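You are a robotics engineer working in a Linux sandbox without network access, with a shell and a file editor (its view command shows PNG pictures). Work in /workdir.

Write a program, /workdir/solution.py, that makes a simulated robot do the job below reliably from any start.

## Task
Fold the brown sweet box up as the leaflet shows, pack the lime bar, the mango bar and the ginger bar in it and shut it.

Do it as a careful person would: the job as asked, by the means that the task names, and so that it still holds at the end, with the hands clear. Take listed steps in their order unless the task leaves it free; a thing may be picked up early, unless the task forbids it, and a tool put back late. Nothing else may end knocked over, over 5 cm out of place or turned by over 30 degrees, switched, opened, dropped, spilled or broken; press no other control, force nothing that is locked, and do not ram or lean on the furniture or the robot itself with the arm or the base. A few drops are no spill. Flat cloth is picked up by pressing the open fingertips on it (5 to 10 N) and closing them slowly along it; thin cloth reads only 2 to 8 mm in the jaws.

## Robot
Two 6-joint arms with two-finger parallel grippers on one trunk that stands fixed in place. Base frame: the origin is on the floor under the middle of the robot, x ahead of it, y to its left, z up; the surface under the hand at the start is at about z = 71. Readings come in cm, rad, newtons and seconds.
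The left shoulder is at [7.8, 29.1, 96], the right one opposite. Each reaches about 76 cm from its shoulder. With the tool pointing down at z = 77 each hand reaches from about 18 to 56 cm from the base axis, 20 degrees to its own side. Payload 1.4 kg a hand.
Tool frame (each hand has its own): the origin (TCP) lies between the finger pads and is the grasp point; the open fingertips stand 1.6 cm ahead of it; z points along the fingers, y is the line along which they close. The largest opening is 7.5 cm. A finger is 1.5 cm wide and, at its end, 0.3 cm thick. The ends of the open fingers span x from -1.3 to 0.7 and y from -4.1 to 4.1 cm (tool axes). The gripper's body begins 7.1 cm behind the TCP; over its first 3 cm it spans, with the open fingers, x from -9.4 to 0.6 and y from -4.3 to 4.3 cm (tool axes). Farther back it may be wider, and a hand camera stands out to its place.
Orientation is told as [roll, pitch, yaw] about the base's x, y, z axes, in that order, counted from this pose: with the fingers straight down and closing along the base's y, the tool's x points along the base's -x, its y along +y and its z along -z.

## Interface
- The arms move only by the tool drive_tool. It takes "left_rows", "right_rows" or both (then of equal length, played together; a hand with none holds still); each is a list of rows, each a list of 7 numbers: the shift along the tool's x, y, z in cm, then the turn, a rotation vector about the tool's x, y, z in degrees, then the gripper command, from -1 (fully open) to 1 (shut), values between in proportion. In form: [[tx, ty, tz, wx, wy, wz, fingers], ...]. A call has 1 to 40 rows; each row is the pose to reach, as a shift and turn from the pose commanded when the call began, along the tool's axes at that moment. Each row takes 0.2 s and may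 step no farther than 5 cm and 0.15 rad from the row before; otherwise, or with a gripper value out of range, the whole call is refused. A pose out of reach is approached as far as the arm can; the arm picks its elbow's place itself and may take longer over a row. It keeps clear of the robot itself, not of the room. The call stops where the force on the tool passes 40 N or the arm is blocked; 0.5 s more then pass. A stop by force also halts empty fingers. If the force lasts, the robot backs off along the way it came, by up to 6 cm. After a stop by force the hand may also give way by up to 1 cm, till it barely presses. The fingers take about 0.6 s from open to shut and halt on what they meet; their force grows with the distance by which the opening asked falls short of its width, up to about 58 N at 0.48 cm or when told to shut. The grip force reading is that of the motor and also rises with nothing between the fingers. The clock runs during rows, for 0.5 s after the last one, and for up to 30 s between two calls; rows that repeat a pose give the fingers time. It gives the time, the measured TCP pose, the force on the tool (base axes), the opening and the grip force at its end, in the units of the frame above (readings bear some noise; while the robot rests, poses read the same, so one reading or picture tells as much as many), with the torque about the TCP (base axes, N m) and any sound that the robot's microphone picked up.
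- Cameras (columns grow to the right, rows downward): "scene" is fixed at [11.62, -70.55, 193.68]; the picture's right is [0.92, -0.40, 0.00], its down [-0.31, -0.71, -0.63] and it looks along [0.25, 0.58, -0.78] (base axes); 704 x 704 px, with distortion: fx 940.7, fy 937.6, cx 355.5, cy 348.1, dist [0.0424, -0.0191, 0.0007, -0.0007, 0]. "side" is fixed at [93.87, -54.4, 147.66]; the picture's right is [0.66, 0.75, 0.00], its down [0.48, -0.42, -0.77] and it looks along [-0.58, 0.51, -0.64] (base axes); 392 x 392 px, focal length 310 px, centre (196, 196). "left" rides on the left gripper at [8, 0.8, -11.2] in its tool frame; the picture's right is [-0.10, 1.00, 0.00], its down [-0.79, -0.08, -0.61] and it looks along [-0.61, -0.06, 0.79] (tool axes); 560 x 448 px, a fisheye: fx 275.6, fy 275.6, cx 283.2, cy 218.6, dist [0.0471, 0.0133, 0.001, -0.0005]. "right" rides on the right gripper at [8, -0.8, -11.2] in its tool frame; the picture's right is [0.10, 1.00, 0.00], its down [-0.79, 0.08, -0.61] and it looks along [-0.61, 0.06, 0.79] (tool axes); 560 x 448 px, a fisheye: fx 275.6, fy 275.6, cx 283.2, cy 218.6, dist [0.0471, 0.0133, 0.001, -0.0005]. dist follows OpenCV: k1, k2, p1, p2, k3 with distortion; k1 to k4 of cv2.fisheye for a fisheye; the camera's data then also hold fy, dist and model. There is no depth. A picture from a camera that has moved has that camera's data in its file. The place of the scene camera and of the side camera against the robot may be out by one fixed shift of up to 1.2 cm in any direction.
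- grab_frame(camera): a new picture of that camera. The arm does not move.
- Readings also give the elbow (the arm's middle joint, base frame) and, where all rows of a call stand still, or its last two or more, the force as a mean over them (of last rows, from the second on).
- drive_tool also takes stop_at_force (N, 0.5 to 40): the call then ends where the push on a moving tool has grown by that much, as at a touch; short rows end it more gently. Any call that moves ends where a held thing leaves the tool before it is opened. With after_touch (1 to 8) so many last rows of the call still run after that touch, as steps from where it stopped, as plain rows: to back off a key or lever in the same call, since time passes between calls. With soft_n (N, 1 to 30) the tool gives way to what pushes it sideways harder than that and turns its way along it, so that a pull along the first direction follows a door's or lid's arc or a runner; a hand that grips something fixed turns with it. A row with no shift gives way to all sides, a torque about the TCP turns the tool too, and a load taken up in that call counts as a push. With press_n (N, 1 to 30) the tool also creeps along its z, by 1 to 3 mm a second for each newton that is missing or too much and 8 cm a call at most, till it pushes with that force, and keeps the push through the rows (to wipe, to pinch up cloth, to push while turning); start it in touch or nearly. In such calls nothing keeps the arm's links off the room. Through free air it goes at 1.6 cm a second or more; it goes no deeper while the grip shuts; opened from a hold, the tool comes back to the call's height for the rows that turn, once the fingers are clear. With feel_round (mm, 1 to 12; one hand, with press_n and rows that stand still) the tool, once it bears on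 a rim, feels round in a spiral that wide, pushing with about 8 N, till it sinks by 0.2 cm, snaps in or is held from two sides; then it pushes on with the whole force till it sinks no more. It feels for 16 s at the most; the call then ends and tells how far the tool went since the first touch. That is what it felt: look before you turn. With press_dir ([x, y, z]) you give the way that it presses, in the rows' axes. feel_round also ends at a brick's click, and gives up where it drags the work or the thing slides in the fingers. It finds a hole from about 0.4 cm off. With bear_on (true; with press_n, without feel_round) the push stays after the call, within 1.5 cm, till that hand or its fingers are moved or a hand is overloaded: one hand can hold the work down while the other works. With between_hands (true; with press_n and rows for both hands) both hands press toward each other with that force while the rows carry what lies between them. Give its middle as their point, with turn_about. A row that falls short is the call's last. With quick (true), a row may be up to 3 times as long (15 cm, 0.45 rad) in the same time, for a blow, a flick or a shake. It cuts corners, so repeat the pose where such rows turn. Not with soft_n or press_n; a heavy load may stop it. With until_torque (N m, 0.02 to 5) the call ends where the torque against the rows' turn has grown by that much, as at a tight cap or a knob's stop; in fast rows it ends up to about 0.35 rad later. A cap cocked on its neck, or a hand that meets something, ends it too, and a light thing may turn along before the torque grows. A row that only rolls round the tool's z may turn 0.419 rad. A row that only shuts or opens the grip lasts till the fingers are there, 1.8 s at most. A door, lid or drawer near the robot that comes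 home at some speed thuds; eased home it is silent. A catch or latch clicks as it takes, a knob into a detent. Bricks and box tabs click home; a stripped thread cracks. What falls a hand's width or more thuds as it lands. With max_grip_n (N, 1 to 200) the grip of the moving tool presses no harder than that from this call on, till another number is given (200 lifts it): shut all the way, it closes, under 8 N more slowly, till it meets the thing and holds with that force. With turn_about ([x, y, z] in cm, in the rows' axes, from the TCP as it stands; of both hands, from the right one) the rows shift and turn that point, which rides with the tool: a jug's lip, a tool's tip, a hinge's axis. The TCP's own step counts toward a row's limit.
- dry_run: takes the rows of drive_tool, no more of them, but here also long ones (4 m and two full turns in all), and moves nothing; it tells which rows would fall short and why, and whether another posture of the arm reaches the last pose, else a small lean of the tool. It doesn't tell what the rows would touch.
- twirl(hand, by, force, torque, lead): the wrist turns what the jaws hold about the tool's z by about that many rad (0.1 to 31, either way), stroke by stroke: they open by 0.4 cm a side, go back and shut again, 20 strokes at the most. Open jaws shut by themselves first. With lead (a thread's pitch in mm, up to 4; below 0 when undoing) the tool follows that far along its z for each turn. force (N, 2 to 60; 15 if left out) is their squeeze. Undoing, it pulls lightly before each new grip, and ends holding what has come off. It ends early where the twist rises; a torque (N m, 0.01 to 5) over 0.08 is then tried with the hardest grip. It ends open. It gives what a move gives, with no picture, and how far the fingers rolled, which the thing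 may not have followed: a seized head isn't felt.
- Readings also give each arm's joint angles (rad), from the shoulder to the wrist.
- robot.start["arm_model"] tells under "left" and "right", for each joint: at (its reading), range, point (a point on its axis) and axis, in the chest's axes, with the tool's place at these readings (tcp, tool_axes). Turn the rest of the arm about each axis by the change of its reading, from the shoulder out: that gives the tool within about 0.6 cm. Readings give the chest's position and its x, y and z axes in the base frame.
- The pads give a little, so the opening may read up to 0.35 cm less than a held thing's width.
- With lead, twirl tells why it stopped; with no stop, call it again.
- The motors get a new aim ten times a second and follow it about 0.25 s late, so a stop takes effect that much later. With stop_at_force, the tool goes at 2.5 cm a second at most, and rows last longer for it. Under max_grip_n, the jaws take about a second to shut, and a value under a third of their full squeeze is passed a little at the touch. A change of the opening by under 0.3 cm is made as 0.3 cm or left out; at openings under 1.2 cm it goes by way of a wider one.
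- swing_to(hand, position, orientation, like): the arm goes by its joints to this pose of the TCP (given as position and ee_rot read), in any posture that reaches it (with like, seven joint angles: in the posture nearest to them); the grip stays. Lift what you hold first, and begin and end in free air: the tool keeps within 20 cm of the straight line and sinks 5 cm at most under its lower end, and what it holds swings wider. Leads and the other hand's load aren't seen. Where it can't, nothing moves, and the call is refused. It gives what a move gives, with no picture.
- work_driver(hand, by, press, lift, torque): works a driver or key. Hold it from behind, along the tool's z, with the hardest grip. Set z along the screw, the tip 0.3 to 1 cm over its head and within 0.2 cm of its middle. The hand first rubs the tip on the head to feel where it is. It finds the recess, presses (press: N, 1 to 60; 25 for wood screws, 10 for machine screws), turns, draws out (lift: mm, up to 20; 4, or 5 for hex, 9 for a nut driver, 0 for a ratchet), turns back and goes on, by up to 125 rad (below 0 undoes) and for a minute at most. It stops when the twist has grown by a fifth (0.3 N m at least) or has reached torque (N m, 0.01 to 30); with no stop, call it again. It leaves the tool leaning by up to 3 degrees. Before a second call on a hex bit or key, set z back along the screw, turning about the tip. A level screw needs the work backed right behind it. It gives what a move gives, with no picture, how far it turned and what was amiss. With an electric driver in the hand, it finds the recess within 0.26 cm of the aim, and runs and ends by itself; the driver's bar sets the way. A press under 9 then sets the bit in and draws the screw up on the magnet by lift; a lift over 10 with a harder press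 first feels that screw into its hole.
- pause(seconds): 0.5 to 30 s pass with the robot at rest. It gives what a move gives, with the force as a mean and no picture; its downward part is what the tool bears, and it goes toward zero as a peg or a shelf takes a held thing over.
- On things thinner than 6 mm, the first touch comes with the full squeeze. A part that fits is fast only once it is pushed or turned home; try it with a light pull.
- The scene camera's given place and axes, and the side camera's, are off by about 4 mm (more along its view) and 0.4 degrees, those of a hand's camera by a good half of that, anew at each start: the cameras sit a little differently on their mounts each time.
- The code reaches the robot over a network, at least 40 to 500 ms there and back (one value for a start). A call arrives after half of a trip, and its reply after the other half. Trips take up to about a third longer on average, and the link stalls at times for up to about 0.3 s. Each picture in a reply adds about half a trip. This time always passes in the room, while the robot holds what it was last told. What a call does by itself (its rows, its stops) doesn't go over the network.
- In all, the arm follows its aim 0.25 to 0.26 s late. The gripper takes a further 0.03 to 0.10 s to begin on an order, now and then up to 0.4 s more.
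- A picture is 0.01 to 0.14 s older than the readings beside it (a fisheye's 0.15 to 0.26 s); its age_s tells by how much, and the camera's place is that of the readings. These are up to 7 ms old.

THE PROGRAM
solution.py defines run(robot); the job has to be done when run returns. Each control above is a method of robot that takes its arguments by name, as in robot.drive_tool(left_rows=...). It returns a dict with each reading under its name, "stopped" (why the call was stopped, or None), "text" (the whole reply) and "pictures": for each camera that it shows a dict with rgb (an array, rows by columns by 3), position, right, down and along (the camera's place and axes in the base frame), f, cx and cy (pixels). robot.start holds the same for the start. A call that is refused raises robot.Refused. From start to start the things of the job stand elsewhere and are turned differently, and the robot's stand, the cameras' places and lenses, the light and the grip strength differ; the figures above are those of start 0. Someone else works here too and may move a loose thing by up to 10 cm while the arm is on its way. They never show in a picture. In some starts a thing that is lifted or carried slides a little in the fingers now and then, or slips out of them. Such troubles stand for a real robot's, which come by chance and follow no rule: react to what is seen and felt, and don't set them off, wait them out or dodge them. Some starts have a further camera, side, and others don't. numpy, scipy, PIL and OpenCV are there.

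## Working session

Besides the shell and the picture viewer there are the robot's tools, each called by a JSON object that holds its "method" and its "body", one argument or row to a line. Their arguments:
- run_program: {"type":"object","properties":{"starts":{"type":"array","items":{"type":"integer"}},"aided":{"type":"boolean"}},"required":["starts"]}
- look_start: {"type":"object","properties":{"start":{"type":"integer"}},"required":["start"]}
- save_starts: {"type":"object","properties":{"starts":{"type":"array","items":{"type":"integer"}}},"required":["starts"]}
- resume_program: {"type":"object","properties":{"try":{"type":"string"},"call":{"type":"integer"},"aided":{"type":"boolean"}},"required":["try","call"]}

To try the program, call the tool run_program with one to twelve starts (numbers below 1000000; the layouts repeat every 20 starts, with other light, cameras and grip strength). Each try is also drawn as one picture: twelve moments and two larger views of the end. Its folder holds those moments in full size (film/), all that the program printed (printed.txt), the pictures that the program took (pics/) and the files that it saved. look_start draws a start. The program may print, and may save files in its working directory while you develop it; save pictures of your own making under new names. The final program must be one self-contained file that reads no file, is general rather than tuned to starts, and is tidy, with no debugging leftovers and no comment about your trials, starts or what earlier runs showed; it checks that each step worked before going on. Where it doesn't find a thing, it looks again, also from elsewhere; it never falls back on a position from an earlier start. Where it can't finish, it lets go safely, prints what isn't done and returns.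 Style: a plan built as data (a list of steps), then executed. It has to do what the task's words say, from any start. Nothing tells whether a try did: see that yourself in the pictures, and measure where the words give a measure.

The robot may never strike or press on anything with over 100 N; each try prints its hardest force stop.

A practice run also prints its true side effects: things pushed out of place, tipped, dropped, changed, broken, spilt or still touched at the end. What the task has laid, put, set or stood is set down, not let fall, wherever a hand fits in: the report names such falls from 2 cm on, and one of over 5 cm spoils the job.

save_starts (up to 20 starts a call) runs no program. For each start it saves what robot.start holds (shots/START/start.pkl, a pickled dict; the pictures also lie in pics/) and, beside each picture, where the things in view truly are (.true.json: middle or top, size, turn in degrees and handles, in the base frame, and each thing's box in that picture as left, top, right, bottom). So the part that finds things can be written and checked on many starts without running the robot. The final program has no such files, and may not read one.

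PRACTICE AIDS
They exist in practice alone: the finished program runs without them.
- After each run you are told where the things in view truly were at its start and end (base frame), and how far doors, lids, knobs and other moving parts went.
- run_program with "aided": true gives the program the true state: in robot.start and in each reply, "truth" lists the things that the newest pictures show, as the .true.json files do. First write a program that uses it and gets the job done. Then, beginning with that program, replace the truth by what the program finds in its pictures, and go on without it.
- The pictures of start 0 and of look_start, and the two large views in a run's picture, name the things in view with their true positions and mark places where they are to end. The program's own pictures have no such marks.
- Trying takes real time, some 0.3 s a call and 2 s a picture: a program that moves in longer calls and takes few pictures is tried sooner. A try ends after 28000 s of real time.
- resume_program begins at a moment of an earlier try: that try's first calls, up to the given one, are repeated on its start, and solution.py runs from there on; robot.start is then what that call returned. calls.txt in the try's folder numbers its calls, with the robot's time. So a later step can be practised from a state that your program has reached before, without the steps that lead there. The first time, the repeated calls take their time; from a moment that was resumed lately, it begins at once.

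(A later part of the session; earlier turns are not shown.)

```bash
cd /workdir && cat dev/x3.py dev/mk.py dev/st.sh dev/sum.py; ls dev; python3 dev/sum.py 072
```

```text
NAMES='find side far iw surv lbe rbe lfe rfe up lift raise roll rwing lwing flap liftlid back lime mango ginger shut'.split()
assert len(NAMES)==len(PLAN)
def main(rig):
    for k in range(NAMES.index(FROM) if FROM else 0,len(PLAN)):
        snap(rig,NAMES[k])
        if NAMES[k]==UNTIL: return
        if not carry_out(rig,PLAN[k],PLAN[k-1]): print('GAVE UP at',NAMES[k]); return
    clear_hands(rig); snap(rig,'done')
#!/usr/bin/env python3
"""mk.py exp.py [RUNprefix:stepname ...] ; env LIMIT UNTIL"""
import sys,glob,pickle,base64,zlib,os,py_compile
os.chdir('/workdir')
s=''.join(open(f).read() for f in sorted(glob.glob('src/*.py')))
states=[]
for a in sys.argv[2:]:
    run,step=a.split(':')
    for f in glob.glob(f'runs/{run}/dev.pkl') or sorted(glob.glob(f'runs/{run}*/dev.pkl')):
        for n,(name,blob,key) in pickle.load(open(f,'rb'))['snaps'].items():
            if name==step: states.append((n,name,key,base64.b64encode(zlib.compress(blob)).decode())); print(f.split('/')[1],n,name)
s+='UNTIL=%r\n'%os.environ.get('UNTIL')
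s+=f'STATES={states!r}\n'+open('dev/harness.py').read()+open(sys.argv[1]).read()+'\n'+open('dev/guard.py').read().replace('LIMIT_S',os.environ.get('LIMIT','600'))
open('solution.py','w').write(s); py_compile.compile('solution.py',doraise=True)
#!/bin/bash
# st.sh RUNDIR [from step] [to step] : compact stroke log
python3 - "$@" <<'EOP'
import sys,re
L=open(f'/workdir/runs/{sys.argv[1]}/out.txt').read().splitlines()
a=sys.argv[2] if len(sys.argv)>2 else None; b=sys.argv[3] if len(sys.argv)>3 else None; on=a is None; o=''
for l in L:
    if l.startswith('=='):
        n=l.split()[1]
        if n==a: on=True
        elif on and a and (b is None or n==b): break
        if on: o+='\n'+l+'\n'
        continue
    if not on: continue
    l=l.strip()
    m=re.match(r'#(\d+) ([\d.-]+) tilt ([\d.-]+) in ([\d.-]+) gap ([\d.]+) G ([\d.]+) a (\S+)',l)
    if m: o+=f' [{float(m[2]):.3g} t{float(m[3]):.0f} i{float(m[4]):.1f} g{float(m[5]):.1f} G{float(m[6]):.0f} a{m[7].split(".")[0]}]'; continue
    m=re.match(r'touch (\S+) (\S+)',l)
    if m: o+=f' T{float(m[1]):.1f}/{float(m[2]):.1f}'; continue
    m=re.match(r'#(\d+) ([lr]) (.*?)([\d.]+)/(\d+) box (\S+ \S+ \S+)( err\([^)]*\))?(.*)',l)
    if m:
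        if m[3] or m[8]: o+=f' #{m[1]}{m[2]} {m[3]}({m[6]}){m[8]}\n'
        else: o+=f' {m[2]}.'
        continue
    l=re.sub(r' z \[[^]]*\]| dq \[[^]]*\]|\'|stopped in |the ','',l); l=re.sub(r'\s+',' ',l).replace('[ ','[')
    l=re.sub(r'row \d+ \((\w)\w+ hand\): held thing left tool',r'\1-left',l).replace('force on tool passed its limit at 40 N (readings are from after stop)','40N')
    o+=' '+l[:110]+('\n' if 'true' in l else '')
print(o)
EOP
#!/usr/bin/env python3
"""sum.py RUN : one block per try: seconds per step, troubles"""
import sys,glob,re,os
for d in sorted(glob.glob(f'/workdir/runs/{sys.argv[1]}*'),key=lambda d:(d.split('_start')[0],int(d.split('start')[1]))):
    if not os.path.exists(d+'/out.txt'): continue
    L=open(d+'/out.txt').read().splitlines(); out=[]; last=None; tr=[]; k=dict(W=0,N=0,S=0,R=0)
    def flush(t):
        if last: out.append(f"{last[0]} {t-last[1]:.0f}"+''.join(f' {a}{n}' for a,n in k.items() if n))
    for l in L:
        m=re.match(r'== (\w+) @(\d+) t=([\d.]+)',l)
        if m: flush(float(m[3])); last=(m[1],float(m[3])); k=dict(W=0,N=0,S=0,R=0)
        elif not l.startswith(' ') and not re.match(r'[\d.]+$|resumed',l): tr.append(f'[{last and last[0]}] '+l.split(': ',1)[-1][:70])
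        k['W']+='WIDE' in l; k['N']+='NOT SEEN' in l; k['S']+='STOP' in l and 'left the tool' not in l; k['R']+='out of reach' in l
    out.append(f'>{last[0]} t={last[1]:.0f}'+''.join(f' {a}{n}' for a,n in k.items() if n))
    p=open(d+'/printed.txt').read() if os.path.exists(d+'/printed.txt') else ''
    print(os.path.basename(d),', '.join(out),*re.findall(r'real s \d+|WATCHDOG',p)); 
    for t in tr[:8]: print('     ',t)
bench.py
bench2.py
bench3.py
d_fit_old.py
e1.py
e10.py
e11.py
e12.py
e2.py
e3.py
e4.py
e5.py
e6.py
e7.py
e8.py
e9.py
e_world_old.py
ev.py
guard.py
harness.py
kin.py
lg.py
lib.py
mk.py
mk.sh
mock.py
model.py
o.sh
p.sh
pics.py
sheet.py
st.py
st.sh
sum.py
t1.py
t10.py
t11.py
t12.py
t13.py
t14.py
t15.py
t16.py
t17.py
t18.py
t19.py
t2.py
t20.py
t21.py
t22.py
t23.py
t24.py
t25.py
t26.py
t27.py
t28.py
t29.py
t3.py
t30.py
t31.py
t32.py
t4.py
t5.py
t6.py
t7.py
t8.py
t9.py
util.py
vis0.py
x1.py
x2.py
x3.py
x4.py
x5.py
x6.py
x7.py
xcal.py
xlib.py
072_start0 find 9 W1, side 234, far 291 S1, iw 88, surv 15, lbe 138 S2, rbe 48, lfe 58, rfe 29, up 28, lift 37, raise 29, >roll t=1007 W1 S2 R1 real s 1996
      [lbe] the right hand cannot hold the box down
      [lbe] the right hand cannot hold the box down
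      [roll] the tabs of the front wall do not click home
      [roll] the tabs of the front wall do not click home
      [roll] the tabs of the front wall do not click home
      [roll] GAVE UP at roll
072_start2 find 8 W1, side 474 S2, far 277 S1, iw 119, surv 14, lbe 42, rbe 66, lfe 60, rfe 26, up 27, lift 36, raise 26, >roll t=1177 R1 real s 2478
      [roll] the tabs of the front wall do not click home
      [roll] the tabs of the front wall do not click home
      [roll] the tabs of the front wall do not click home
      [roll] GAVE UP at roll
072_start3 find 7 W1, side 304 S5, far 196 W1, iw 110, surv 14, lbe 36, rbe 44, lfe 53, rfe 25, up 42, lift 32, raise 25, roll 345, rwing 178, lwing 213, flap 179, liftlid 49, back 31, lime 54, mango 39, ginger 40, shut 115, >done t=2133 real s 2951
      [roll] the tabs of the front wall do not click home
072_start4 find 10 W1, side 248 S1, far 210, iw 130, surv 15, lbe 38, rbe 69, lfe 59, rfe 27, up 25, lift 35, raise 33, roll 229 N1 R5, rwing 253 R4, lwing 225, flap 192, liftlid 53, back 33, lime 57 R1, mango 46, ginger 46, shut 116 N1, >done t=2151 real s 2844
072_start9 find 10 W1, side 261 W1, far 299 W3, iw 125, surv 14, lbe 59, rbe 68, lfe 63, rfe 27, up 26, lift 38, raise 27, roll 251 N1 R1, rwing 202, lwing 248, flap 193, liftlid 52, back 33, lime 55 W1 N2 R1, mango 45 N1, ginger 47 N1, shut 176, >done t=2320 real s 3115
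072_start11 find 10 W1, side 324 W1, far 173, iw 180, surv 14, lbe 38, rbe 48, lfe 60, rfe 27, >up t=873 real s 1806
      [up] the inner wall does not stay folded
      [up] the inner wall does not stay folded
      [up] the inner wall does not stay folded
      [up] GAVE UP at up
072_start16 find 7 W1, side 162, far 188 W1, iw 142, surv 13, lbe 65 W1, rbe 79 W3, lfe 54, rfe 24, up 24, lift 32, raise 30, >roll t=821 W16 N26 R5 real s 1743
      [roll] the left hand cannot reach the top of the front wall
      [roll] the box does not stay where it is seen
      [roll] the box does not stay where it is seen
      [roll] GAVE UP at roll
072_start19 find 8 W1, side 209, far 172, iw 114, surv 36, lbe 36, rbe 47, lfe 56, rfe 25, up 25, lift 35, raise 40, >roll t=804 R1 real s 1897
      [roll] the tabs of the front wall do not click home
      [roll] the tabs of the front wall do not click home
      [roll] the tabs of the front wall do not click home
      [roll] GAVE UP at roll
```

```bash
cd /workdir && cat dev/harness.py; dev/st.sh 072_start2 roll
```

```text
# ================= dev harness
import pickle, base64, time, zlib
np.set_printoptions(precision=2, suppress=True, linewidth=170)
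class Proxy:
    def __init__(s, robot, n0):
        s.tried = -99; s.r, s.n, s.log, s.start, s.Refused, s.truth = robot, n0, [], robot.start, robot.Refused, robot.start.get('truth')
    def __getattr__(s, name):
        f = getattr(s.r, name)
        def call(**k):
            r = f(**k); s.n += 1; s.t = r.get('time_s')
            if r.get('truth'): s.truth = r['truth']
            s.log.append((s.n, name, k, {a: b for a, b in r.items() if a not in ('pictures', 'text')}))
            odd = [f'{a}={str(r[a])[:90]}' for a in r if not a.startswith(('left_', 'right_', 'chest')) and a not in ('stopped', 'text', 'time_s', 'truth', 'pictures', 'taken') and 'allow' not in a and 'stop' not in a]
            if r.get('stopped') or odd: print(f'   #{s.n}', (r.get('stopped') or '').replace('; the commanded pose is now the measured one', '').replace('stopped in ', 'STOP '), *odd)
            return r
        return call
def short(n): return ''.join(w[0] for w in n.split()) if ' ' in n else n
def truth_of(rig): return {t['name'].replace('brown sweet box', '').strip(): t for t in rig.robot.truth or []}
LOOKS = []
_update = World.update
def _upd(self, hand, picture):
    rig = RIG[0]; rob = rig.robot
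    LOOKS.append((rob.n, hand, pickle.dumps(self), rob.truth))
    _fit = World.fit; got = []
    def fit(s, h, v): got.append(_fit(s, h, v)); return got[-1]
    World.fit = fit
    try: ok = _update(self, hand, picture)
    finally: World.fit = _fit
    f, moved = got[-1]; T = truth_of(rig); b = T.get(''); out = []
    for n in BLANK.names[1:]:
        a, t = self.angle(n), T.get(n, {}).get('now')
        if abs(a) > 2 or (t and abs(t) > 2):
            if VERBOSE or self.doubt(n) > 4 or (t is not None and abs(t - a) > 3.5) or abs(a - LAST.get(n, 0)) > 3:
                out.append(f"{short(n)} {a:.0f}" + (f"~{self.doubt(n):.0f}" if self.doubt(n) > 2 else '') + (f"/{t:.0f}" if t is not None else ''))
        LAST[n] = a
    e = '' if not b else f" err({self.x[0]-b['centre'][0]:.1f} {self.x[1]-b['centre'][1]:.1f} {self.x[2]-b['centre'][2]:.1f} {self.yaw-b['yaw']:.0f} t{b.get('tilt')})"
    print(f"  #{rob.n} {hand[0]} {'' if ok else 'NOT SEEN '}{'WIDE ' if moved else ''}{f.share:.2f}/{f.seen:.0f} box {self.x[0]:.1f} {self.x[1]:.1f} {self.yaw:.0f}{e}", *out)
    return ok
World.update = _upd
RIG, LAST, VERBOSE, SNAPS = [None], {}, False, {}
def snap(rig, name):
    r = rig.take(rig.robot.pause(seconds=0.5)); rob = rig.robot; rig.robot = None; rig.view = None; rig.place = None
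    SNAPS[rob.n] = (name, pickle.dumps(rig.__dict__), [r['time_s'], *r['left_position'], *r['right_position']]); rig.robot = rob
    print(f'== {name} @{rob.n} t={r["time_s"]}')
    finish()
FROM = None
def begin(robot):
    global FROM
    r = robot.start
    if r.get('time_s', 0) > 0.1:
        key = np.array([r['time_s'], *r['left_position'], *r['right_position']])
        n, FROM, k, blob = min(STATES, key=lambda s: np.abs(key - s[2]).sum()); print('resumed', FROM, n, 'mismatch', np.abs(key - k).max().round(2))
        rig = Rig.__new__(Rig); rig.__dict__.update(Loader(io.BytesIO(zlib.decompress(base64.b64decode(blob)))).load()); rig.robot = Proxy(robot, n)
        rig.__dict__.setdefault('holds', {}); rig.__dict__.setdefault('packed', []); rig.__dict__.setdefault('clicks', 0); rig.world.__dict__.setdefault('locked', np.zeros(14, bool))
        for a in rig.arms.values(): a.__dict__.setdefault('adrift', False); a.__dict__.setdefault('carried', None)
    else: rig = Rig(Proxy(robot, 0))
    RIG[0] = rig; return rig
import io, sys, types
class Loader(pickle.Unpickler):
    def find_class(s, m, n): return globals()[n] if n in ('Arm', 'World', 'Way', 'Rig') else super().find_class(m, n)
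_m = types.ModuleType('boxdev'); sys.modules['boxdev'] = _m
for _c in (Arm, World, Way, Rig): _c.__module__ = 'boxdev'; setattr(_m, _c.__name__, _c)
def finish():
    pickle.dump(dict(log=RIG[0].robot.log, looks=LOOKS, snaps=SNAPS, moves=MOVES), open('dev.pkl', 'wb'))
MOVES = []
_move = Rig.move
def _mv(self, hand, ways, *a, **k):
    arm = self.arms[hand]; q0, c0 = arm.q.copy(), arm.command.copy(); r = _move(self, hand, ways, *a, **k)
    MOVES.append(dict(n=self.robot.n, hand=hand, q0=q0, c0=c0, q=arm.q.copy(), c=arm.command.copy(), aim=arm.aim.copy(), load=arm.load.copy(), g=arm.weight(arm.q), ok=r)); return r
Rig.move = _mv
def where(rig, hand, tag=''):
    tip, R = rig.arms[hand].pose(); w = rig.world; a = rig.arms[hand]
    print(f'    {tag} {hand[0]} tip', w.local(tip), 'z', R[:, 2] @ w.axes, 'dq', np.degrees(a.q - a.aim).round(1), 'gap', a.opening)
def run(robot):
    import contextlib, traceback
    with open('out.txt', 'w', buffering=1) as f, contextlib.redirect_stdout(f):
        rig = begin(robot)
        try: main(rig)
        except Exception: traceback.print_exc(limit=-3, file=f)
        finally: finish()
def peek(rig, hand, *panels):
    T = truth_of(rig)
    if any(p not in T for p in panels) and rig.robot.truth and getattr(rig.robot, 'tried', -99) < rig.robot.n - 12: rig.picture(hand); rig.robot.tried = rig.robot.n; T = truth_of(rig)
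    print(f'    #{rig.robot.n} true', {short(n): t['now'] for n, t in T.items() if abs(t.get('now', 0)) > 1.5 and (n in panels or abs(t['now'] - rig.world.angle(n)) > 4)})
def tell(rig,hand,panel,tag=''):
    T=truth_of(rig); a=rig.arms[hand]; tip,R=a.pose(); w=rig.world; i=BLANK.index[panel]
    out=w.axes@BLANK.out[i]; o=w.at(*BLANK.pivot[i]); c=R[:,1]*np.sign(R[:,1]@out)
    inner,outer=tip-c*a.opening/2-o,tip+c*a.opening/2-o
    r=[l for l in rig.robot.log if hand+'_gripper_force' in l[3]][-1][3]
    print(f"   #{rig.robot.n} {np.round(tag,2) if not isinstance(tag,str) else tag} tilt {np.degrees(np.arcsin(c[2])):.1f} in {inner@out:.2f} gap {a.opening:.2f} G {r[hand+'_gripper_force']} a {T.get(panel,{}).get('now')}")

== roll @574 t=1177.3
 #580l (40.5 18.1 -11) iw 67~8/64
 l. l. hold l tip [0.26 3.66 0.35] gap 0.0 r. force [-0.31 3.85 -3.42] miss [-0.36 -0.25 -0.71] #600 true {iw: 80.3, fw: 64.8}
 force [-0.38 3.96 -3.34] miss [-0.35 -0.09 -0.51] #601 true {iw: 76.9, fw: 73.7}
 force [-0.94 3.04 -3.69] miss [-0.34 -0.26 -0.47] #605 true {iw: 74.4, fw: 87.6, lfe: 88.9}
 force [-2.35 -0.69 -4.7 ] miss [-0.27 -0.06 0.7 ] #609 true {iw: 93.0, fw: 89.3, rfe: 103.7, lfe: 97.2, rs: 80
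 force [-3.75 0.19 -6.71] miss [-0.17 0.07 0.12] #613 true {iw: 95.4, fw: 88.4, rfe: 102.5, lfe: 95.7, rs: 81.0
 force [-2.26 5.46 -15.38] miss [-0.09 -0.16 -0.48] #617 true {wt: 9.3, iw: 93.9, fw: 91.7, rfe: 107.4, lfe: 10
 #618 STOP r-left force [0.59 -3.29 0.98] miss [0.96 0.32 0.12] #623 true {wt: 15.0, iw: 118.9, fw: 87.0, lfe: 89.3, rs: 87.1, l
 force [4.39 -0.21 -3.68] miss [0.42 0.15 -0.06] #627 true {iw: 132.0, wt: 16.6, fw: 90.4, lfe: 89.9, rs: 87.8,
 #628 STOP r-left force [6.63 2.22 -6.02] miss [0.14 0.27 -0.11] #633 true {iw: 127.4, wt: 34.4, fw: 90.5, lfe: 89.9, rs: 88.5, 
 #636 STOP r-left force [4.95 3.36 -5.96] miss [-0.21 0.1 -0.14] #639 true {iw: 122.7, fw: 90.5, wt: 50.4, lfe: 89.9, rs: 88.8, 
 rolled r tip [0.21 -6.85 1.74] gap 1.19 #639 true {iw: 122.7, fw: 90.5, wt: 50.4, lfe: 89.9, rs: 88.8, ls: 88.8}
 force [-3.86 -0.37 1. ] miss [-0.73 -0.25 -0.21] #644 true {iw: 122.2, fw: 90.3, wt: 40.4, lfe: 89.8, rs: 87.2
 force [-3.81 -0.53 1.11] miss [-1.25 -0.3 -0.46] #645 true {lfe: 89.9, iw: 122.3, fw: 90.4, wt: 40.7, ls: 87.3
 pinch r tip [-1.91 -6.67 2.21] gap 1.52 #646 true {lfe: 89.9, iw: 122.6, fw: 90.5, wt: 45.5, ls: 87.4, rs: 87.4}
 #652l (40.5 11.4 -11) ls 89/88 lfe 90/90 rs 88/88 fw 89/90 wt 53/46 iw 117/122
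 force [-0.57 0.5 0.53] miss [0. -0.07 0.15] #655 true {iw: 122.0, wt: 46.4}
 #657l (40.5 11.3 -11) wt 52/46 iw 117/122
 force [-0.18 0.24 0.16] miss [-0.13 0.12 -0. ] #658 true {iw: 122.0, wt: 46.4}
 7 l tip [5.51 -6.7 5.1 ] gap 0.0 #662 true {wt: 44.9}
 11 l tip [5.48 -6.7 5.1 ] gap 0.0 #663 true {wt: 45.0}
 15 l tip [5.49 -6.65 5.04] gap 0.0 #664 true {iw: 112.4, wt: 47.6}
 19 l tip [5.48 -6.68 5.04] gap 0.0 #665 true {iw: 110.3}
 22 l tip [5.46 -6.65 4.99] gap 0.0 #666 true {iw: 106.1}
 25 l tip [5.38 -6.45 4.63] gap 0.0 #667 true {iw: 80.1, wt: 83.8}
 28 l tip [5.33 -6.47 4.6 ] gap 0.0 #668 true {iw: 78.5, wt: 85.3}
 #669 STOP r-left latched r tip [-1.81 -6.58 2.41] gap 0.86 #674 true {wt: 65.0}
 #678l (40.4 11.7 -12) wt 52/65
 force [0.19 -0.17 -0.26] miss [0.12 -0.06 -0.05] #679 true {wt: 64.8}
 #681l (40.3 11.5 -12) rfe 86/90 wt 52/65
 force [0.11 -0.29 -0.39] miss [0.05 -0.11 -0.08] #682 true {wt: 64.8}
 7 l tip [5.28 -6.83 5.07] gap 0.0 #686 true {iw: 97.5, wt: 62.2}
 11 l tip [5.27 -6.78 4.99] gap 0.0 #687 true {iw: 94.2, wt: 65.7}
 15 l tip [5.29 -6.74 4.9 ] gap 0.0 #688 true {iw: 86.4, wt: 73.8}
 19 l tip [5.24 -6.69 4.81] gap 0.0 #689 true {iw: 76.7, wt: 83.8}
 22 l tip [5.24 -6.65 4.77] gap 0.0 #690 true {iw: 74.3, wt: 88.3}
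 25 l tip [5.22 -6.65 4.74] gap 0.0 #691 true {iw: 73.6, wt: 88.8}
 28 l tip [5.12 -6.62 4.68] gap 0.0 #692 true {iw: 73.0, wt: 89.2}
 latched r tip [-1.44 -6.62 2.64] gap 0.9 #697 true {iw: 110.0, wt: 70.1}
 #700l (40.3 11.6 -11) rfe 85/90 wt 52/70 iw 117/110
 force [0.04 0.14 0.78] miss [-0.09 0.02 0.12] #702 true {iw: 110.0, wt: 70.1, rfe: 89.6}
 #704l (40.3 11.5 -11) rfe 85/90 wt 52/70 iw 117/110
 force [0.19 -0.18 -0.15] miss [0.14 -0.09 -0. ] #705 true {iw: 110.0, wt: 70.1, rfe: 89.6}
 7 l tip [5.32 -6.33 4.93] gap 0.0 #709 true {iw: 92.6, wt: 65.1, rfe: 89.4}
 11 l tip [5.32 -6.31 4.9 ] gap 0.0 #710 true {iw: 90.6, wt: 67.1, rfe: 89.4}
 15 l tip [5.31 -6.29 4.8 ] gap 0.0 #711 true {iw: 81.4, wt: 76.7, rfe: 89.4}
 19 l tip [5.3 -6.23 4.72] gap 0.0 #712 true {wt: 85.3, iw: 73.9, rfe: 89.5}
 22 l tip [5.28 -6.2 4.63] gap 0.0 #713 true {wt: 89.3, iw: 72.8, rfe: 89.6}
 25 l tip [5.22 -6.15 4.59] gap 0.0 #714 true {wt: 89.9, iw: 72.1, rfe: 89.6}
 28 l tip [5.16 -6.15 4.53] gap 0.0 #715 true {wt: 90.4, iw: 71.3, rfe: 89.5}
 latched r tip [-1.41 -6.36 2.78] gap 0.9 #720 true {wt: 70.6, iw: 109.4, rfe: 89.6}
 #724 right hand out of reach, approached as far as arm can=row 6 (row 6: arm would meet robots body; short by  #730l (40.5 12.1 -11) lfe 94/90 rfe 85/90 fw 53~6/90 wt 28~6/70 iw 78~6/109
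 roll front wall into its slots: tabs of front wall do not click home #734l (40.6 12.2 -11) lfe 95/90 rs 92/88 rfe 93/90 fw 53~7/90 wt 28~7/70 iw 78~7/109
 #737l (40.6 12.0 -11) lfe 96/90 rfe 94/90 fw 48~5/90 wt 23~5/70 iw 73~6/109
 #745l (39.9 10.4 -11) lfe 96/85 rfe 93/85 fw 48~6/53 wt 22~6/47 iw 73~6/70
 #748l (39.9 10.5 -10) lfe 97/85 rfe 94/85 fw 48~6/53 wt 23~6/47 iw 73~6/70
 hold l tip [0.07 3.74 0.29] gap 0.11 #753r (39.9 10.5 -10) lfe 97/85 rfe 94/85 fw 43/53 wt 24~5/47 iw 75~5/70
 force [0.23 2.91 -3.84] miss [-0.19 -0.34 -0.85] #758 true {wt: 45.1, iw: 68.0, fw: 64.0, rfe: 86.1, lfe: 86.1
 force [0.18 2.58 -3.92] miss [-0.17 -0.44 -0.72] #762 true {wt: 43.5, iw: 67.6, fw: 77.0, lfe: 87.6}
 force [0.08 1.05 -3.93] miss [-0.17 -0.43 -0.58] #766 true {wt: 43.2, iw: 67.4, fw: 88.6, lfe: 91.7, rs: 83.0,
 force [0.8 5.08 -11.8 ] miss [-0.13 -0.53 -1.42] #770 true {wt: 43.0, iw: 67.4, fw: 90.9, rs: 83.3, ls: 83.3}
 force [0.92 6.26 -13.45] miss [-0.11 -0.5 -2.08] #774 true {wt: 43.0, iw: 67.4, fw: 90.9, rs: 83.3, ls: 83.3}
 force [0.84 5.85 -15.4 ] miss [-0.12 -0.46 -2.8 ] #775 true {wt: 43.0, iw: 67.4, fw: 90.9, rs: 83.3, ls: 83.3}
 force [0.57 5.18 -15.82] miss [-0.17 -0.4 -2.8 ] #778 true {wt: 43.0, iw: 67.4, fw: 90.9, rs: 83.3, ls: 83.3}
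 force [0.31 4.57 -15.34] miss [-0.17 -0.34 -2.83] #781 true {wt: 43.0, iw: 67.4, fw: 90.9, rs: 83.3, ls: 83.3}
 force [0.08 3.55 -13.67] miss [-0.18 -0.27 -2.88] #784 true {wt: 42.7, iw: 69.5, fw: 90.9, rs: 83.4, ls: 83.4}
 force [-0.17 2.4 -11.9 ] miss [-0.2 -0.36 -3.02] #787 true {wt: 37.1, iw: 92.0, fw: 90.7, lfe: 92.7}
 rolled r tip [0.2 -6.39 4.62] gap 1.23 #787 true {wt: 37.1, iw: 92.0, fw: 90.7, lfe: 92.7}
 force [-0.21 0.86 -3.9 ] miss [-2.01 -0.55 -3.09] #790 true {wt: 44.0, fw: 90.8, rs: 84.0, ls: 84.0}
 force [-2.01 0.64 -3.4 ] miss [-3.27 -0.57 -3.41] #793 true {wt: 44.0, fw: 90.8, rs: 84.0, ls: 84.0}
 pinch r tip [0.02 -5.83 6.01] gap 0.0 #794 true {iw: 67.2, wt: 44.1, fw: 60.1, lfe: 85.5, rfe: 86.1, rs: 83.8, ls: 83.9}
 #804l (40.0 10.6 -10) ls 84/82 lfe 97/84 rs 85/82 rfe 94/85 fw 53/53 wt 30~4/44 iw 79~4/67
 roll front wall into its slots: tabs of front wall do not click home #808l (40.0 10.6 -10) lfe 99/84 rfe 89/85 wt 31~4/44 iw 78~4/67
 #811l (40.0 10.6 -10) lfe 99/84 rfe 89/85 wt 34~4/44 iw 76~3/67
 hold l tip [-0.05 3.64 0.27] gap 0.0 #816r (39.9 10.6 -10) lfe 99/84 rfe 89/85 wt 36~3/44 iw 76~3/67
 force [-0.06 1.01 -3.92] miss [-0.43 -1.06 -1.61] #821 true {wt: 47.4, iw: 58.1, fw: 75.4, rfe: 108.3, lfe: 10
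 force [-0.04 2. -3.99] miss [-0.35 -0.78 -1.36] #823 true {wt: 48.0, iw: 56.2, fw: 78.9, rfe: 111.7, lfe: 107.
 force [0. 2.11 -3.99] miss [-0.3 -0.67 -1.22] #824 true {wt: 48.0, iw: 53.7, fw: 84.6, rfe: 116.6, lfe: 112.4}
 force [0.91 1.02 -12.45] miss [-0.25 -1.24 -1.99] #828 true {wt: 59.6, iw: 37.1, fw: 91.1, rfe: 103.5, lfe: 11
 force [1.16 2.81 -14.77] miss [-0.24 -1.34 -2.64] #832 true {wt: 73.0, iw: 21.0, fw: 91.2, rfe: 103.8, lfe: 11
 force [1.04 4.19 -16.24] miss [-0.2 -1.36 -3.28] #836 true {wt: 79.7, iw: 14.8, fw: 91.2, rfe: 104.4, lfe: 106
 force [0.86 3.85 -16.38] miss [-0.26 -1.34 -3.17] #838 true {wt: 83.3, iw: 10.8, fw: 91.2, rfe: 104.6, lfe: 10
 force [0.53 3.48 -15.67] miss [-0.32 -1.26 -3.17] #841 true {wt: 85.6, iw: 10.2, fw: 91.2, rfe: 104.6, lfe: 10
 force [0.26 2.49 -13.89] miss [-0.31 -1.22 -3.16] #844 true {wt: 86.2, iw: 12.8, fw: 91.2, rfe: 104.4, lfe: 10
 force [-0.03 1.35 -11.99] miss [-0.33 -1.25 -3.18] #847 true {wt: 86.6, iw: 16.3, fw: 91.1, rfe: 103.9, lfe: 1
 rolled r tip [0.33 -5.5 4.78] gap 1.12 #847 true {wt: 86.6, iw: 16.3, fw: 91.1, rfe: 103.9, lfe: 105.3, ls: 91.7, rs: 91.4}
 force [-0.28 0.43 -3.97] miss [-2.13 -1.5 -3.26] #850 true {wt: 85.7, iw: 42.1, fw: 90.7, lfe: 93.5, rfe: 93.5
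 force [-0.7 -2.53 -3.01] miss [-0.61 -2.01 -1.3 ] #854 true {lfe: 89.5, iw: 82.7, wt: 78.5, fw: 88.2, ls: 88.6
 pinch r tip [-2.79 -3.84 3.76] gap 0.0 #855 true {iw: 63.6, lfe: 89.1, wt: 65.1, fw: 84.3, ls: 87.8}
 #865l (39.6 8.0 -8) lfe 99/85 rs 79/80 fw 58/52 wt 23~5/53 iw 70~4/47
 roll front wall into its slots: tabs of front wall do not click home GAVE UP at roll
```

```bash
cd /workdir && for s in 4 9 19; do echo "##### $s"; dev/st.sh 072_start$s roll | head -48 | cut -c1-170; done
```

```text
##### 4

== roll @417 t=901.1
 #423l (40.8 18.1 -9) fw 49/50
 l. l. hold l tip [0.55 3.6 0.54] gap 0.0 r. force [-0.51 -1.16 0.81] miss [-0.12 -0.2 0.01] #444 true {iw: 88.1, fw: 65.3}
 force [-0.67 1.52 0.86] miss [0.05 0.13 0.15] #448 true {iw: 82.7, fw: 70.6}
 force [-0.58 2.54 0.77] miss [0.07 0.08 0.12] #450 true {iw: 76.3, fw: 82.1}
 force [-0.36 2.94 -2.3 ] miss [0.13 0.1 -0.03] #451 true {iw: 82.5, fw: 81.4, lfe: 87.4}
 force [0.86 3.89 -8.68] miss [0.09 -0.23 -0.24] #455 true {iw: 84.8, fw: 87.3, rfe: 95.8, lfe: 95.7}
 #456 STOP r-left force [-1.45 -5.78 -3.3 ] miss [-0.26 0.15 -0.27] #461 true {wt: 6.0, iw: 113.4, fw: 68.7, lfe: 88.0, rs: 89.0
 force [0.32 2.5 -16.79] miss [-0.01 -0.45 -1.28] #465 true {wt: 6.0, iw: 114.8, fw: 70.2, lfe: 90.8, rs: 90.2,
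 force [-1.06 -6. 1.06] miss [0.01 -0.18 1.14] #469 true {fw: 90.4, iw: 125.4, wt: 40.4, lfe: 89.7, rs: 88.2, l
 force [-0.27 -4.84 4.11] miss [0.1 -0.23 0.23] #473 true {iw: 124.8, fw: 90.4, wt: 42.3, lfe: 89.8, rs: 88.4, 
 force [0.43 -5.84 5.28] miss [0.08 -0.32 -0.02] #477 true {iw: 122.6, fw: 90.5, wt: 51.2, lfe: 89.9, rs: 88.5,
 rolled r tip [-0.08 -6.43 1.62] gap 1.15 #477 true {iw: 122.6, fw: 90.5, wt: 51.2, lfe: 89.9, rs: 88.5, ls: 88.4}
 force [-2.07 -2.67 2.13] miss [-0.25 -0.62 -0.12] #482 true {iw: 124.7, fw: 90.3, wt: 41.0, lfe: 89.7, rs: 88.
 force [-2.88 -2.5 1.21] miss [-0.41 -0.71 -0.38] #486 true {lfe: 89.8, iw: 124.3, fw: 90.4, wt: 43.3, rs: 88.5
 pinch r tip [-2.88 -5.83 2.15] gap 1.36 #487 true {lfe: 89.9, iw: 123.8, fw: 90.5, wt: 46.6, rs: 88.6, ls: 88.6}
 #493l (39.9 11.3 -10) ls 89/89 lfe 90/90 rs 89/89 fw 88/90 wt 54/48 iw 119/123
 force [0.03 0.1 -0.1 ] miss [0.01 0.07 -0.05] #494 true {iw: 123.3, wt: 47.8}
 #496l (39.9 11.2 -11) wt 54/48 iw 119/123
 force [0.08 0.26 0.15] miss [0.08 0.13 0.02] #497 true {iw: 123.3, wt: 47.8}
 7 l tip [5.46 -6.83 5.52] gap 0.0 #501 true {wt: 46.6}
 11 l tip [5.42 -6.81 5.5 ] gap 0.0 #502 true {wt: 46.8}
 15 l tip [5.38 -6.84 5.46] gap 0.0 #503 true {wt: 47.8}
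 19 l tip [5.38 -6.85 5.44] gap 0.0 #504 true {iw: 113.3}
 22 l tip [5.34 -6.84 5.37] gap 0.0 #505 true {iw: 109.7}
 25 l tip [5.16 -6.68 4.98] gap 0.0 #506 true {iw: 82.4, wt: 83.2}
 28 l tip [5.16 -6.69 4.99] gap 0.0 #507 true {iw: 82.4, wt: 83.2}
 latched r tip [-2.21 -6.58 1.88] gap 0.91 #512 true {iw: 109.1, wt: 71.0}
 #515l (40.1 11.6 -11) wt 54/71 iw 118/109
 force [-0.11 0.45 -0.24] miss [0.04 0.11 0.08] #517 true {iw: 109.1, wt: 71.0}
 #519l NOT SEEN (40.1 11.6 -11) wt 54/71 iw 118/109
 force [0.03 0.28 0.17] miss [0.04 0.14 0.02] #520 true {iw: 109.1, wt: 71.0}
 7 l tip [5.45 -7.02 5.48] gap 0.0 #524 true {iw: 106.0, wt: 72.7}
 11 l tip [5.38 -7.06 5.37] gap 0.0 #525 true {iw: 98.8, wt: 80.2}
 #526 heard=click, click 15 l tip [5.34 -7.1 5.34] gap 0.0 #526 true {iw: 98.5, wt: 80.5}
 19 l tip [5.33 -7.11 5.34] gap 0.0 #527 true {iw: 98.5, wt: 80.9}
 22 l tip [5.32 -7.12 5.27] gap 0.0 #528 true {iw: 98.4, wt: 82.0}
 25 l tip [5.12 -7.08 5.11] gap 0.0 #529 true {iw: 94.9, wt: 85.7}
 28 l tip [5.13 -7.04 5.06] gap 0.0 #530 true {iw: 90.6, wt: 89.9}
 latched r tip [-2.22 -6.92 1.17] gap 0.88 #535 true {iw: 90.7, wt: 89.9}
 #539 right hand out of reach, approached as far as arm can=row 5 (row 5: arm would meet robots body; short by  #540 right hand out of reach, approached as far as arm can

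##### 9

== roll @462 t=1018.8
 #468l (40.2 17.4 -9) iw 66/66
 l. l. hold l tip [0.46 3.67 0.31] gap 0.0 r. force [0.21 0.75 -3.85] miss [-0.3 -1.03 -1.65] #489 true {iw: 78.3, fw: 84.0}
 force [0.22 2.2 -3.97] miss [-0.29 -0.73 -1.43] #491 true {iw: 77.3, fw: 87.4, lfe: 89.6}
 force [0.18 2.26 -3.97] miss [-0.28 -0.62 -1.23] #492 true {iw: 75.2, fw: 93.3, rfe: 102.2, lfe: 103.3}
 force [-1.62 -3.31 -5.77] miss [-0.54 -0.17 0.37] #496 true {iw: 83.6, fw: 90.3, rfe: 108.8, lfe: 112.5}
 force [-3.95 -3.77 -8.8 ] miss [-0.42 -0.04 -0.19] #500 true {iw: 86.0, fw: 88.4, rfe: 107.0, lfe: 111.1}
 force [-3.26 0.16 -16.45] miss [-0.31 -0.31 -0.74] #504 true {wt: 4.2, iw: 86.2, fw: 94.3, rfe: 116.9, lfe: 12
 #507 STOP r-left force [-2.54 -7.62 -1.74] miss [-0.17 -0.8 1.2 ] #510 true {fw: 90.4, iw: 137.0, wt: 14.6, lfe: 89.7, rs: 89.2
 force [-0.93 -6.17 0.9 ] miss [0. -0.64 0.28] #514 true {iw: 137.0, fw: 90.5, wt: 16.8, lfe: 89.9, rs: 89.7, l
 #515 STOP r-left force [0.01 -7.1 1.86] miss [0.03 -0.79 -0.09] #520 true {iw: 132.0, fw: 90.7, wt: 31.4, lfe: 90.1, rs: 90.2, 
 #521 STOP r-left #524 STOP r-left force [-0.53 -6.17 -0.77] miss [-0.12 0.02 -0.3 ] #528 true {iw: 123.1, fw: 90.6, wt: 52.6, lfe: 90.0, rs: 89.
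 rolled r tip [0.12 -6.77 1.9 ] gap 1.17 #528 true {iw: 123.1, fw: 90.6, wt: 52.6, lfe: 90.0, rs: 89.1, ls: 89.2}
 force [-0.89 -0.47 -3.87] miss [0.19 -0.29 -0.3 ] #533 true {iw: 123.6, fw: 90.1, wt: 41.7, lfe: 89.6, rs: 88.
 force [-0.84 -3. 1.47] miss [0.31 0.04 0.23] #537 true {lfe: 89.9, fw: 90.6, iw: 123.9, wt: 48.1, ls: 88.7, rs
 pinch r tip [-3.82 -6.58 1.76] gap 0.88 #538 true {lfe: 90.0, iw: 122.1, fw: 90.6, wt: 56.8, ls: 88.9, rs: 88.8}
 #544l (39.8 11.1 -9) ls 89/89 lfe 90/90 rs 89/89 rfe 85/90 fw 92/91 wt 57/59 iw 121/120
 force [-0.07 0.08 0.06] miss [-0.05 0.04 0. ] #545 true {rfe: 90.0}
 #547l (39.7 11.0 -9) rfe 84/90
 force [-0.11 0.13 -0.18] miss [-0.12 0.1 -0.1 ] #548 true {rfe: 90.0}
 7 l tip [5.36 -6.78 5.09] gap 0.0 #552 true {rfe: 89.5, iw: 111.7, wt: 49.5}
 11 l tip [5.36 -6.81 5.09] gap 0.0 #553 true {rfe: 89.5, iw: 111.1, wt: 50.2}
 15 l tip [5.35 -6.84 5.04] gap 0.0 #554 true {rfe: 89.5, iw: 108.9, wt: 52.6}
 19 l tip [5.35 -6.84 5.02] gap 0.0 #555 true {rfe: 89.5, iw: 104.9}
 22 l tip [5.34 -6.81 4.97] gap 0.0 #556 true {rfe: 89.5, iw: 97.7, wt: 64.9}
 25 l tip [5.3 -6.69 4.68] gap 0.0 #557 true {rfe: 89.5, iw: 78.8, wt: 85.3}
 28 l tip [5.33 -6.7 4.69] gap 0.0 #558 true {rfe: 89.5, iw: 78.3, wt: 85.7}
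 latched r tip [-3.52 -7.26 2.09] gap 0.9 #563 true {iw: 109.7, wt: 70.3, rfe: 89.6}
 #566l (39.6 10.9 -8) rfe 83/90 wt 58/70 iw 121/110
 force [-0.1 0.03 -0.24] miss [-0.11 0.06 -0.1 ] #567 true {iw: 109.7, wt: 70.3, rfe: 89.6}
 #569l NOT SEEN (39.6 10.9 -8) rfe 83/90 wt 58/70 iw 121/110
 force [0.01 -0.1 -0.15] miss [-0.01 -0.03 -0.03] #570 true {iw: 109.8, wt: 70.3, rfe: 89.6}
 7 l tip [5.32 -6.78 4.91] gap 0.0 #574 true {rfe: 89.5, iw: 101.3}
 11 l tip [5.36 -6.75 4.87] gap 0.0 #575 true {rfe: 89.5, iw: 96.3, wt: 64.8}
 15 l tip [5.34 -6.71 4.79] gap 0.0 #576 true {rfe: 89.5, iw: 89.8, wt: 71.8}
 19 l tip [5.34 -6.71 4.68] gap 0.0 #577 true {rfe: 89.5, iw: 81.4, fw: 88.3, wt: 80.4}
 22 l tip [5.34 -6.66 4.62] gap 0.0 #578 true {rfe: 89.6, iw: 77.5, wt: 86.2}
 25 l tip [5.32 -6.65 4.58] gap 0.0 #579 true {rfe: 89.5, iw: 76.8, wt: 86.7}
 28 l tip [5.25 -6.61 4.55] gap 0.0 #580 true {rfe: 89.5, iw: 76.3, wt: 87.0}
 #581 STOP r-left heard=click, click latched r tip [-3.41 -6.94 2.28] gap 0.88 #586 true {iw: 97.8, wt: 82.7, rfe: 89.6}
 #591 right hand out of reach, approached as far as arm can=row 3 (row 3: arm would meet robots body; short by  #597l (39.7 10.9 -9) rfe 90/90 fw 89/90 wt 78/81 iw 102/98

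##### 19

== roll @385 t=803.9
 l. l. l. hold l tip [0.75 3.85 0.71] gap 0.0 r. force [-0.08 1.69 -4. ] miss [-0.44 -0.52 -1.04] #412 true {iw: 83.7, fw: 73.3}
 force [-0.41 2.36 -3.94] miss [-0.36 -0.51 -0.87] #416 true {iw: 83.7, fw: 82.2}
 force [-0.42 2.98 -3.8 ] miss [-0.34 -0.35 -0.72] #418 true {iw: 80.3, fw: 89.6, rfe: 98.9, lfe: 95.2}
 force [-0.81 2.01 -5.61] miss [-0.22 -0.04 0.1 ] #419 true {iw: 86.3, fw: 85.0, rfe: 98.4, lfe: 93.5}
 force [-1.71 2.26 -10.9 ] miss [-0.25 -0.22 -0.3 ] #423 true {iw: 90.7, fw: 86.5, rfe: 100.6, lfe: 95.4}
 force [-1.38 2.13 -16.77] miss [-0.15 -0.4 -0.6 ] #427 true {wt: 5.3, iw: 96.1, fw: 91.7, rfe: 108.2, lfe: 101
 force [-0.96 -5.27 0.03] miss [0.84 1.05 0.73] #431 true {fw: 90.3, iw: 129.2, wt: 19.9, lfe: 89.7, rs: 87.2, 
 force [3.08 1.42 -4.77] miss [0.85 0.77 0.02] #435 true {iw: 129.7, fw: 90.4, wt: 20.7, lfe: 89.9, rs: 87.4, l
 force [6.55 7.28 -8.2 ] miss [0.56 0.82 -0.03] #439 true {iw: 125.8, fw: 90.5, wt: 38.2, lfe: 89.9, rs: 88.0, 
 force [4.67 7.86 -7.58] miss [-0.12 0.12 -0.11] #443 true {iw: 122.8, fw: 90.5, wt: 50.5, lfe: 89.9, rs: 88.3,
 rolled r tip [0.12 -6.87 1.71] gap 1.19 #443 true {iw: 122.8, fw: 90.5, wt: 50.5, lfe: 89.9, rs: 88.3, ls: 88.3}
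 force [-2.84 -0.43 -2.78] miss [0.04 -0.36 -0.33] #448 true {lfe: 89.9, iw: 123.2, fw: 90.4, wt: 39.6, ls: 87.
 force [-1.7 -2. -2.15] miss [0.37 -0.25 0.02] #452 true {lfe: 89.9, iw: 123.3, fw: 90.5, wt: 43.1, ls: 87.5, r
 pinch r tip [-3.86 -6.57 1.74] gap 1.57 #453 true {lfe: 89.9, iw: 122.9, fw: 90.5, wt: 45.8, ls: 87.6, rs: 87.6}
 #458l (40.7 10.7 -9) ls 89/88 lfe 90/90 rs 88/88 fw 90/90 wt 55/52 iw 119/122
 force [-0.5 -0.42 -0.85] miss [-0.07 -0.08 0.03] #460 true {}
 l. force [-0.04 -0.35 -0.31] miss [-0.06 -0.16 -0.07] #463 true {}
 7 l tip [5.55 -6.51 5.31] gap 0.0 #467 true {wt: 41.3}
 11 l tip [5.55 -6.48 5.3 ] gap 0.0 #468 true {wt: 44.1}
 15 l tip [5.57 -6.45 5.32] gap 0.0 #469 true {wt: 47.8}
 19 l tip [5.56 -6.44 5.31] gap 0.0 #470 true {iw: 111.5}
 22 l tip [5.54 -6.42 5.22] gap 0.0 #471 true {iw: 102.1, wt: 63.1}
 25 l tip [5.54 -6.35 5.08] gap 0.0 #472 true {iw: 88.5, wt: 77.2}
 28 l tip [5.52 -6.35 5.03] gap 0.0 #473 true {iw: 83.9, wt: 81.8}
 latched r tip [-4.16 -6.62 2.1 ] gap 0.92 #478 true {iw: 109.7, wt: 70.4}
 #481l (40.9 10.3 -11) rfe 86/90 wt 55/70 iw 120/110
 force [-0.44 -0.32 -0.72] miss [0.05 0.09 0.19] #485 true {iw: 110.0, wt: 70.1}
 #487l (40.9 10.3 -10) rfe 86/90 wt 55/70 iw 120/110
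 force [-0.06 -0.1 0.06] miss [-0.04 -0.07 0.03] #488 true {iw: 110.0, wt: 70.0}
 7 l tip [5.59 -7.08 5.06] gap 0.0 #492 true {iw: 105.8}
 11 l tip [5.59 -7.08 5.08] gap 0.0 #493 true {iw: 105.8}
 15 l tip [5.56 -7.13 5.09] gap 0.0 #494 true {iw: 105.8}
 19 l tip [5.53 -7.16 5.13] gap 0.0 #495 true {iw: 106.5}
 22 l tip [5.54 -7.15 5.15] gap 0.0 #496 true {iw: 106.4}
 25 l tip [5.48 -7.21 5.12] gap 0.0 #497 true {iw: 106.4}
 28 l tip [5.48 -7.21 5.12] gap 0.0 #498 true {iw: 106.4}
 latched r tip [-4.21 -6.39 2.36] gap 0.84 #503 true {wt: 59.4, rfe: 90.0}
 #506l (40.9 10.9 -10) rfe 85/90
 force [-0.05 -0.46 -0.46] miss [-0. -0.03 -0.03] #509 true {rfe: 90.0}
 #511l (40.9 10.9 -10) rfe 84/90
 force [-0.07 -0.33 0.26] miss [0.03 -0.01 0.18] #514 true {rfe: 90.0}
 7 l tip [5.45 -6.34 5.08] gap 0.0 #518 true {rfe: 89.5, iw: 102.2}
 11 l tip [5.44 -6.31 5.08] gap 0.0 #519 true {rfe: 89.4, iw: 98.9}
 15 l tip [5.43 -6.29 5.06] gap 0.0 #520 true {rfe: 89.4, iw: 93.6, wt: 65.7}
 19 l tip [5.44 -6.24 5. ] gap 0.0 #521 true {rfe: 89.5, iw: 85.6, wt: 74.1}
 22 l tip [5.46 -6.2 4.98] gap 0.0 #522 true {rfe: 89.5, iw: 81.8, wt: 80.1}
```

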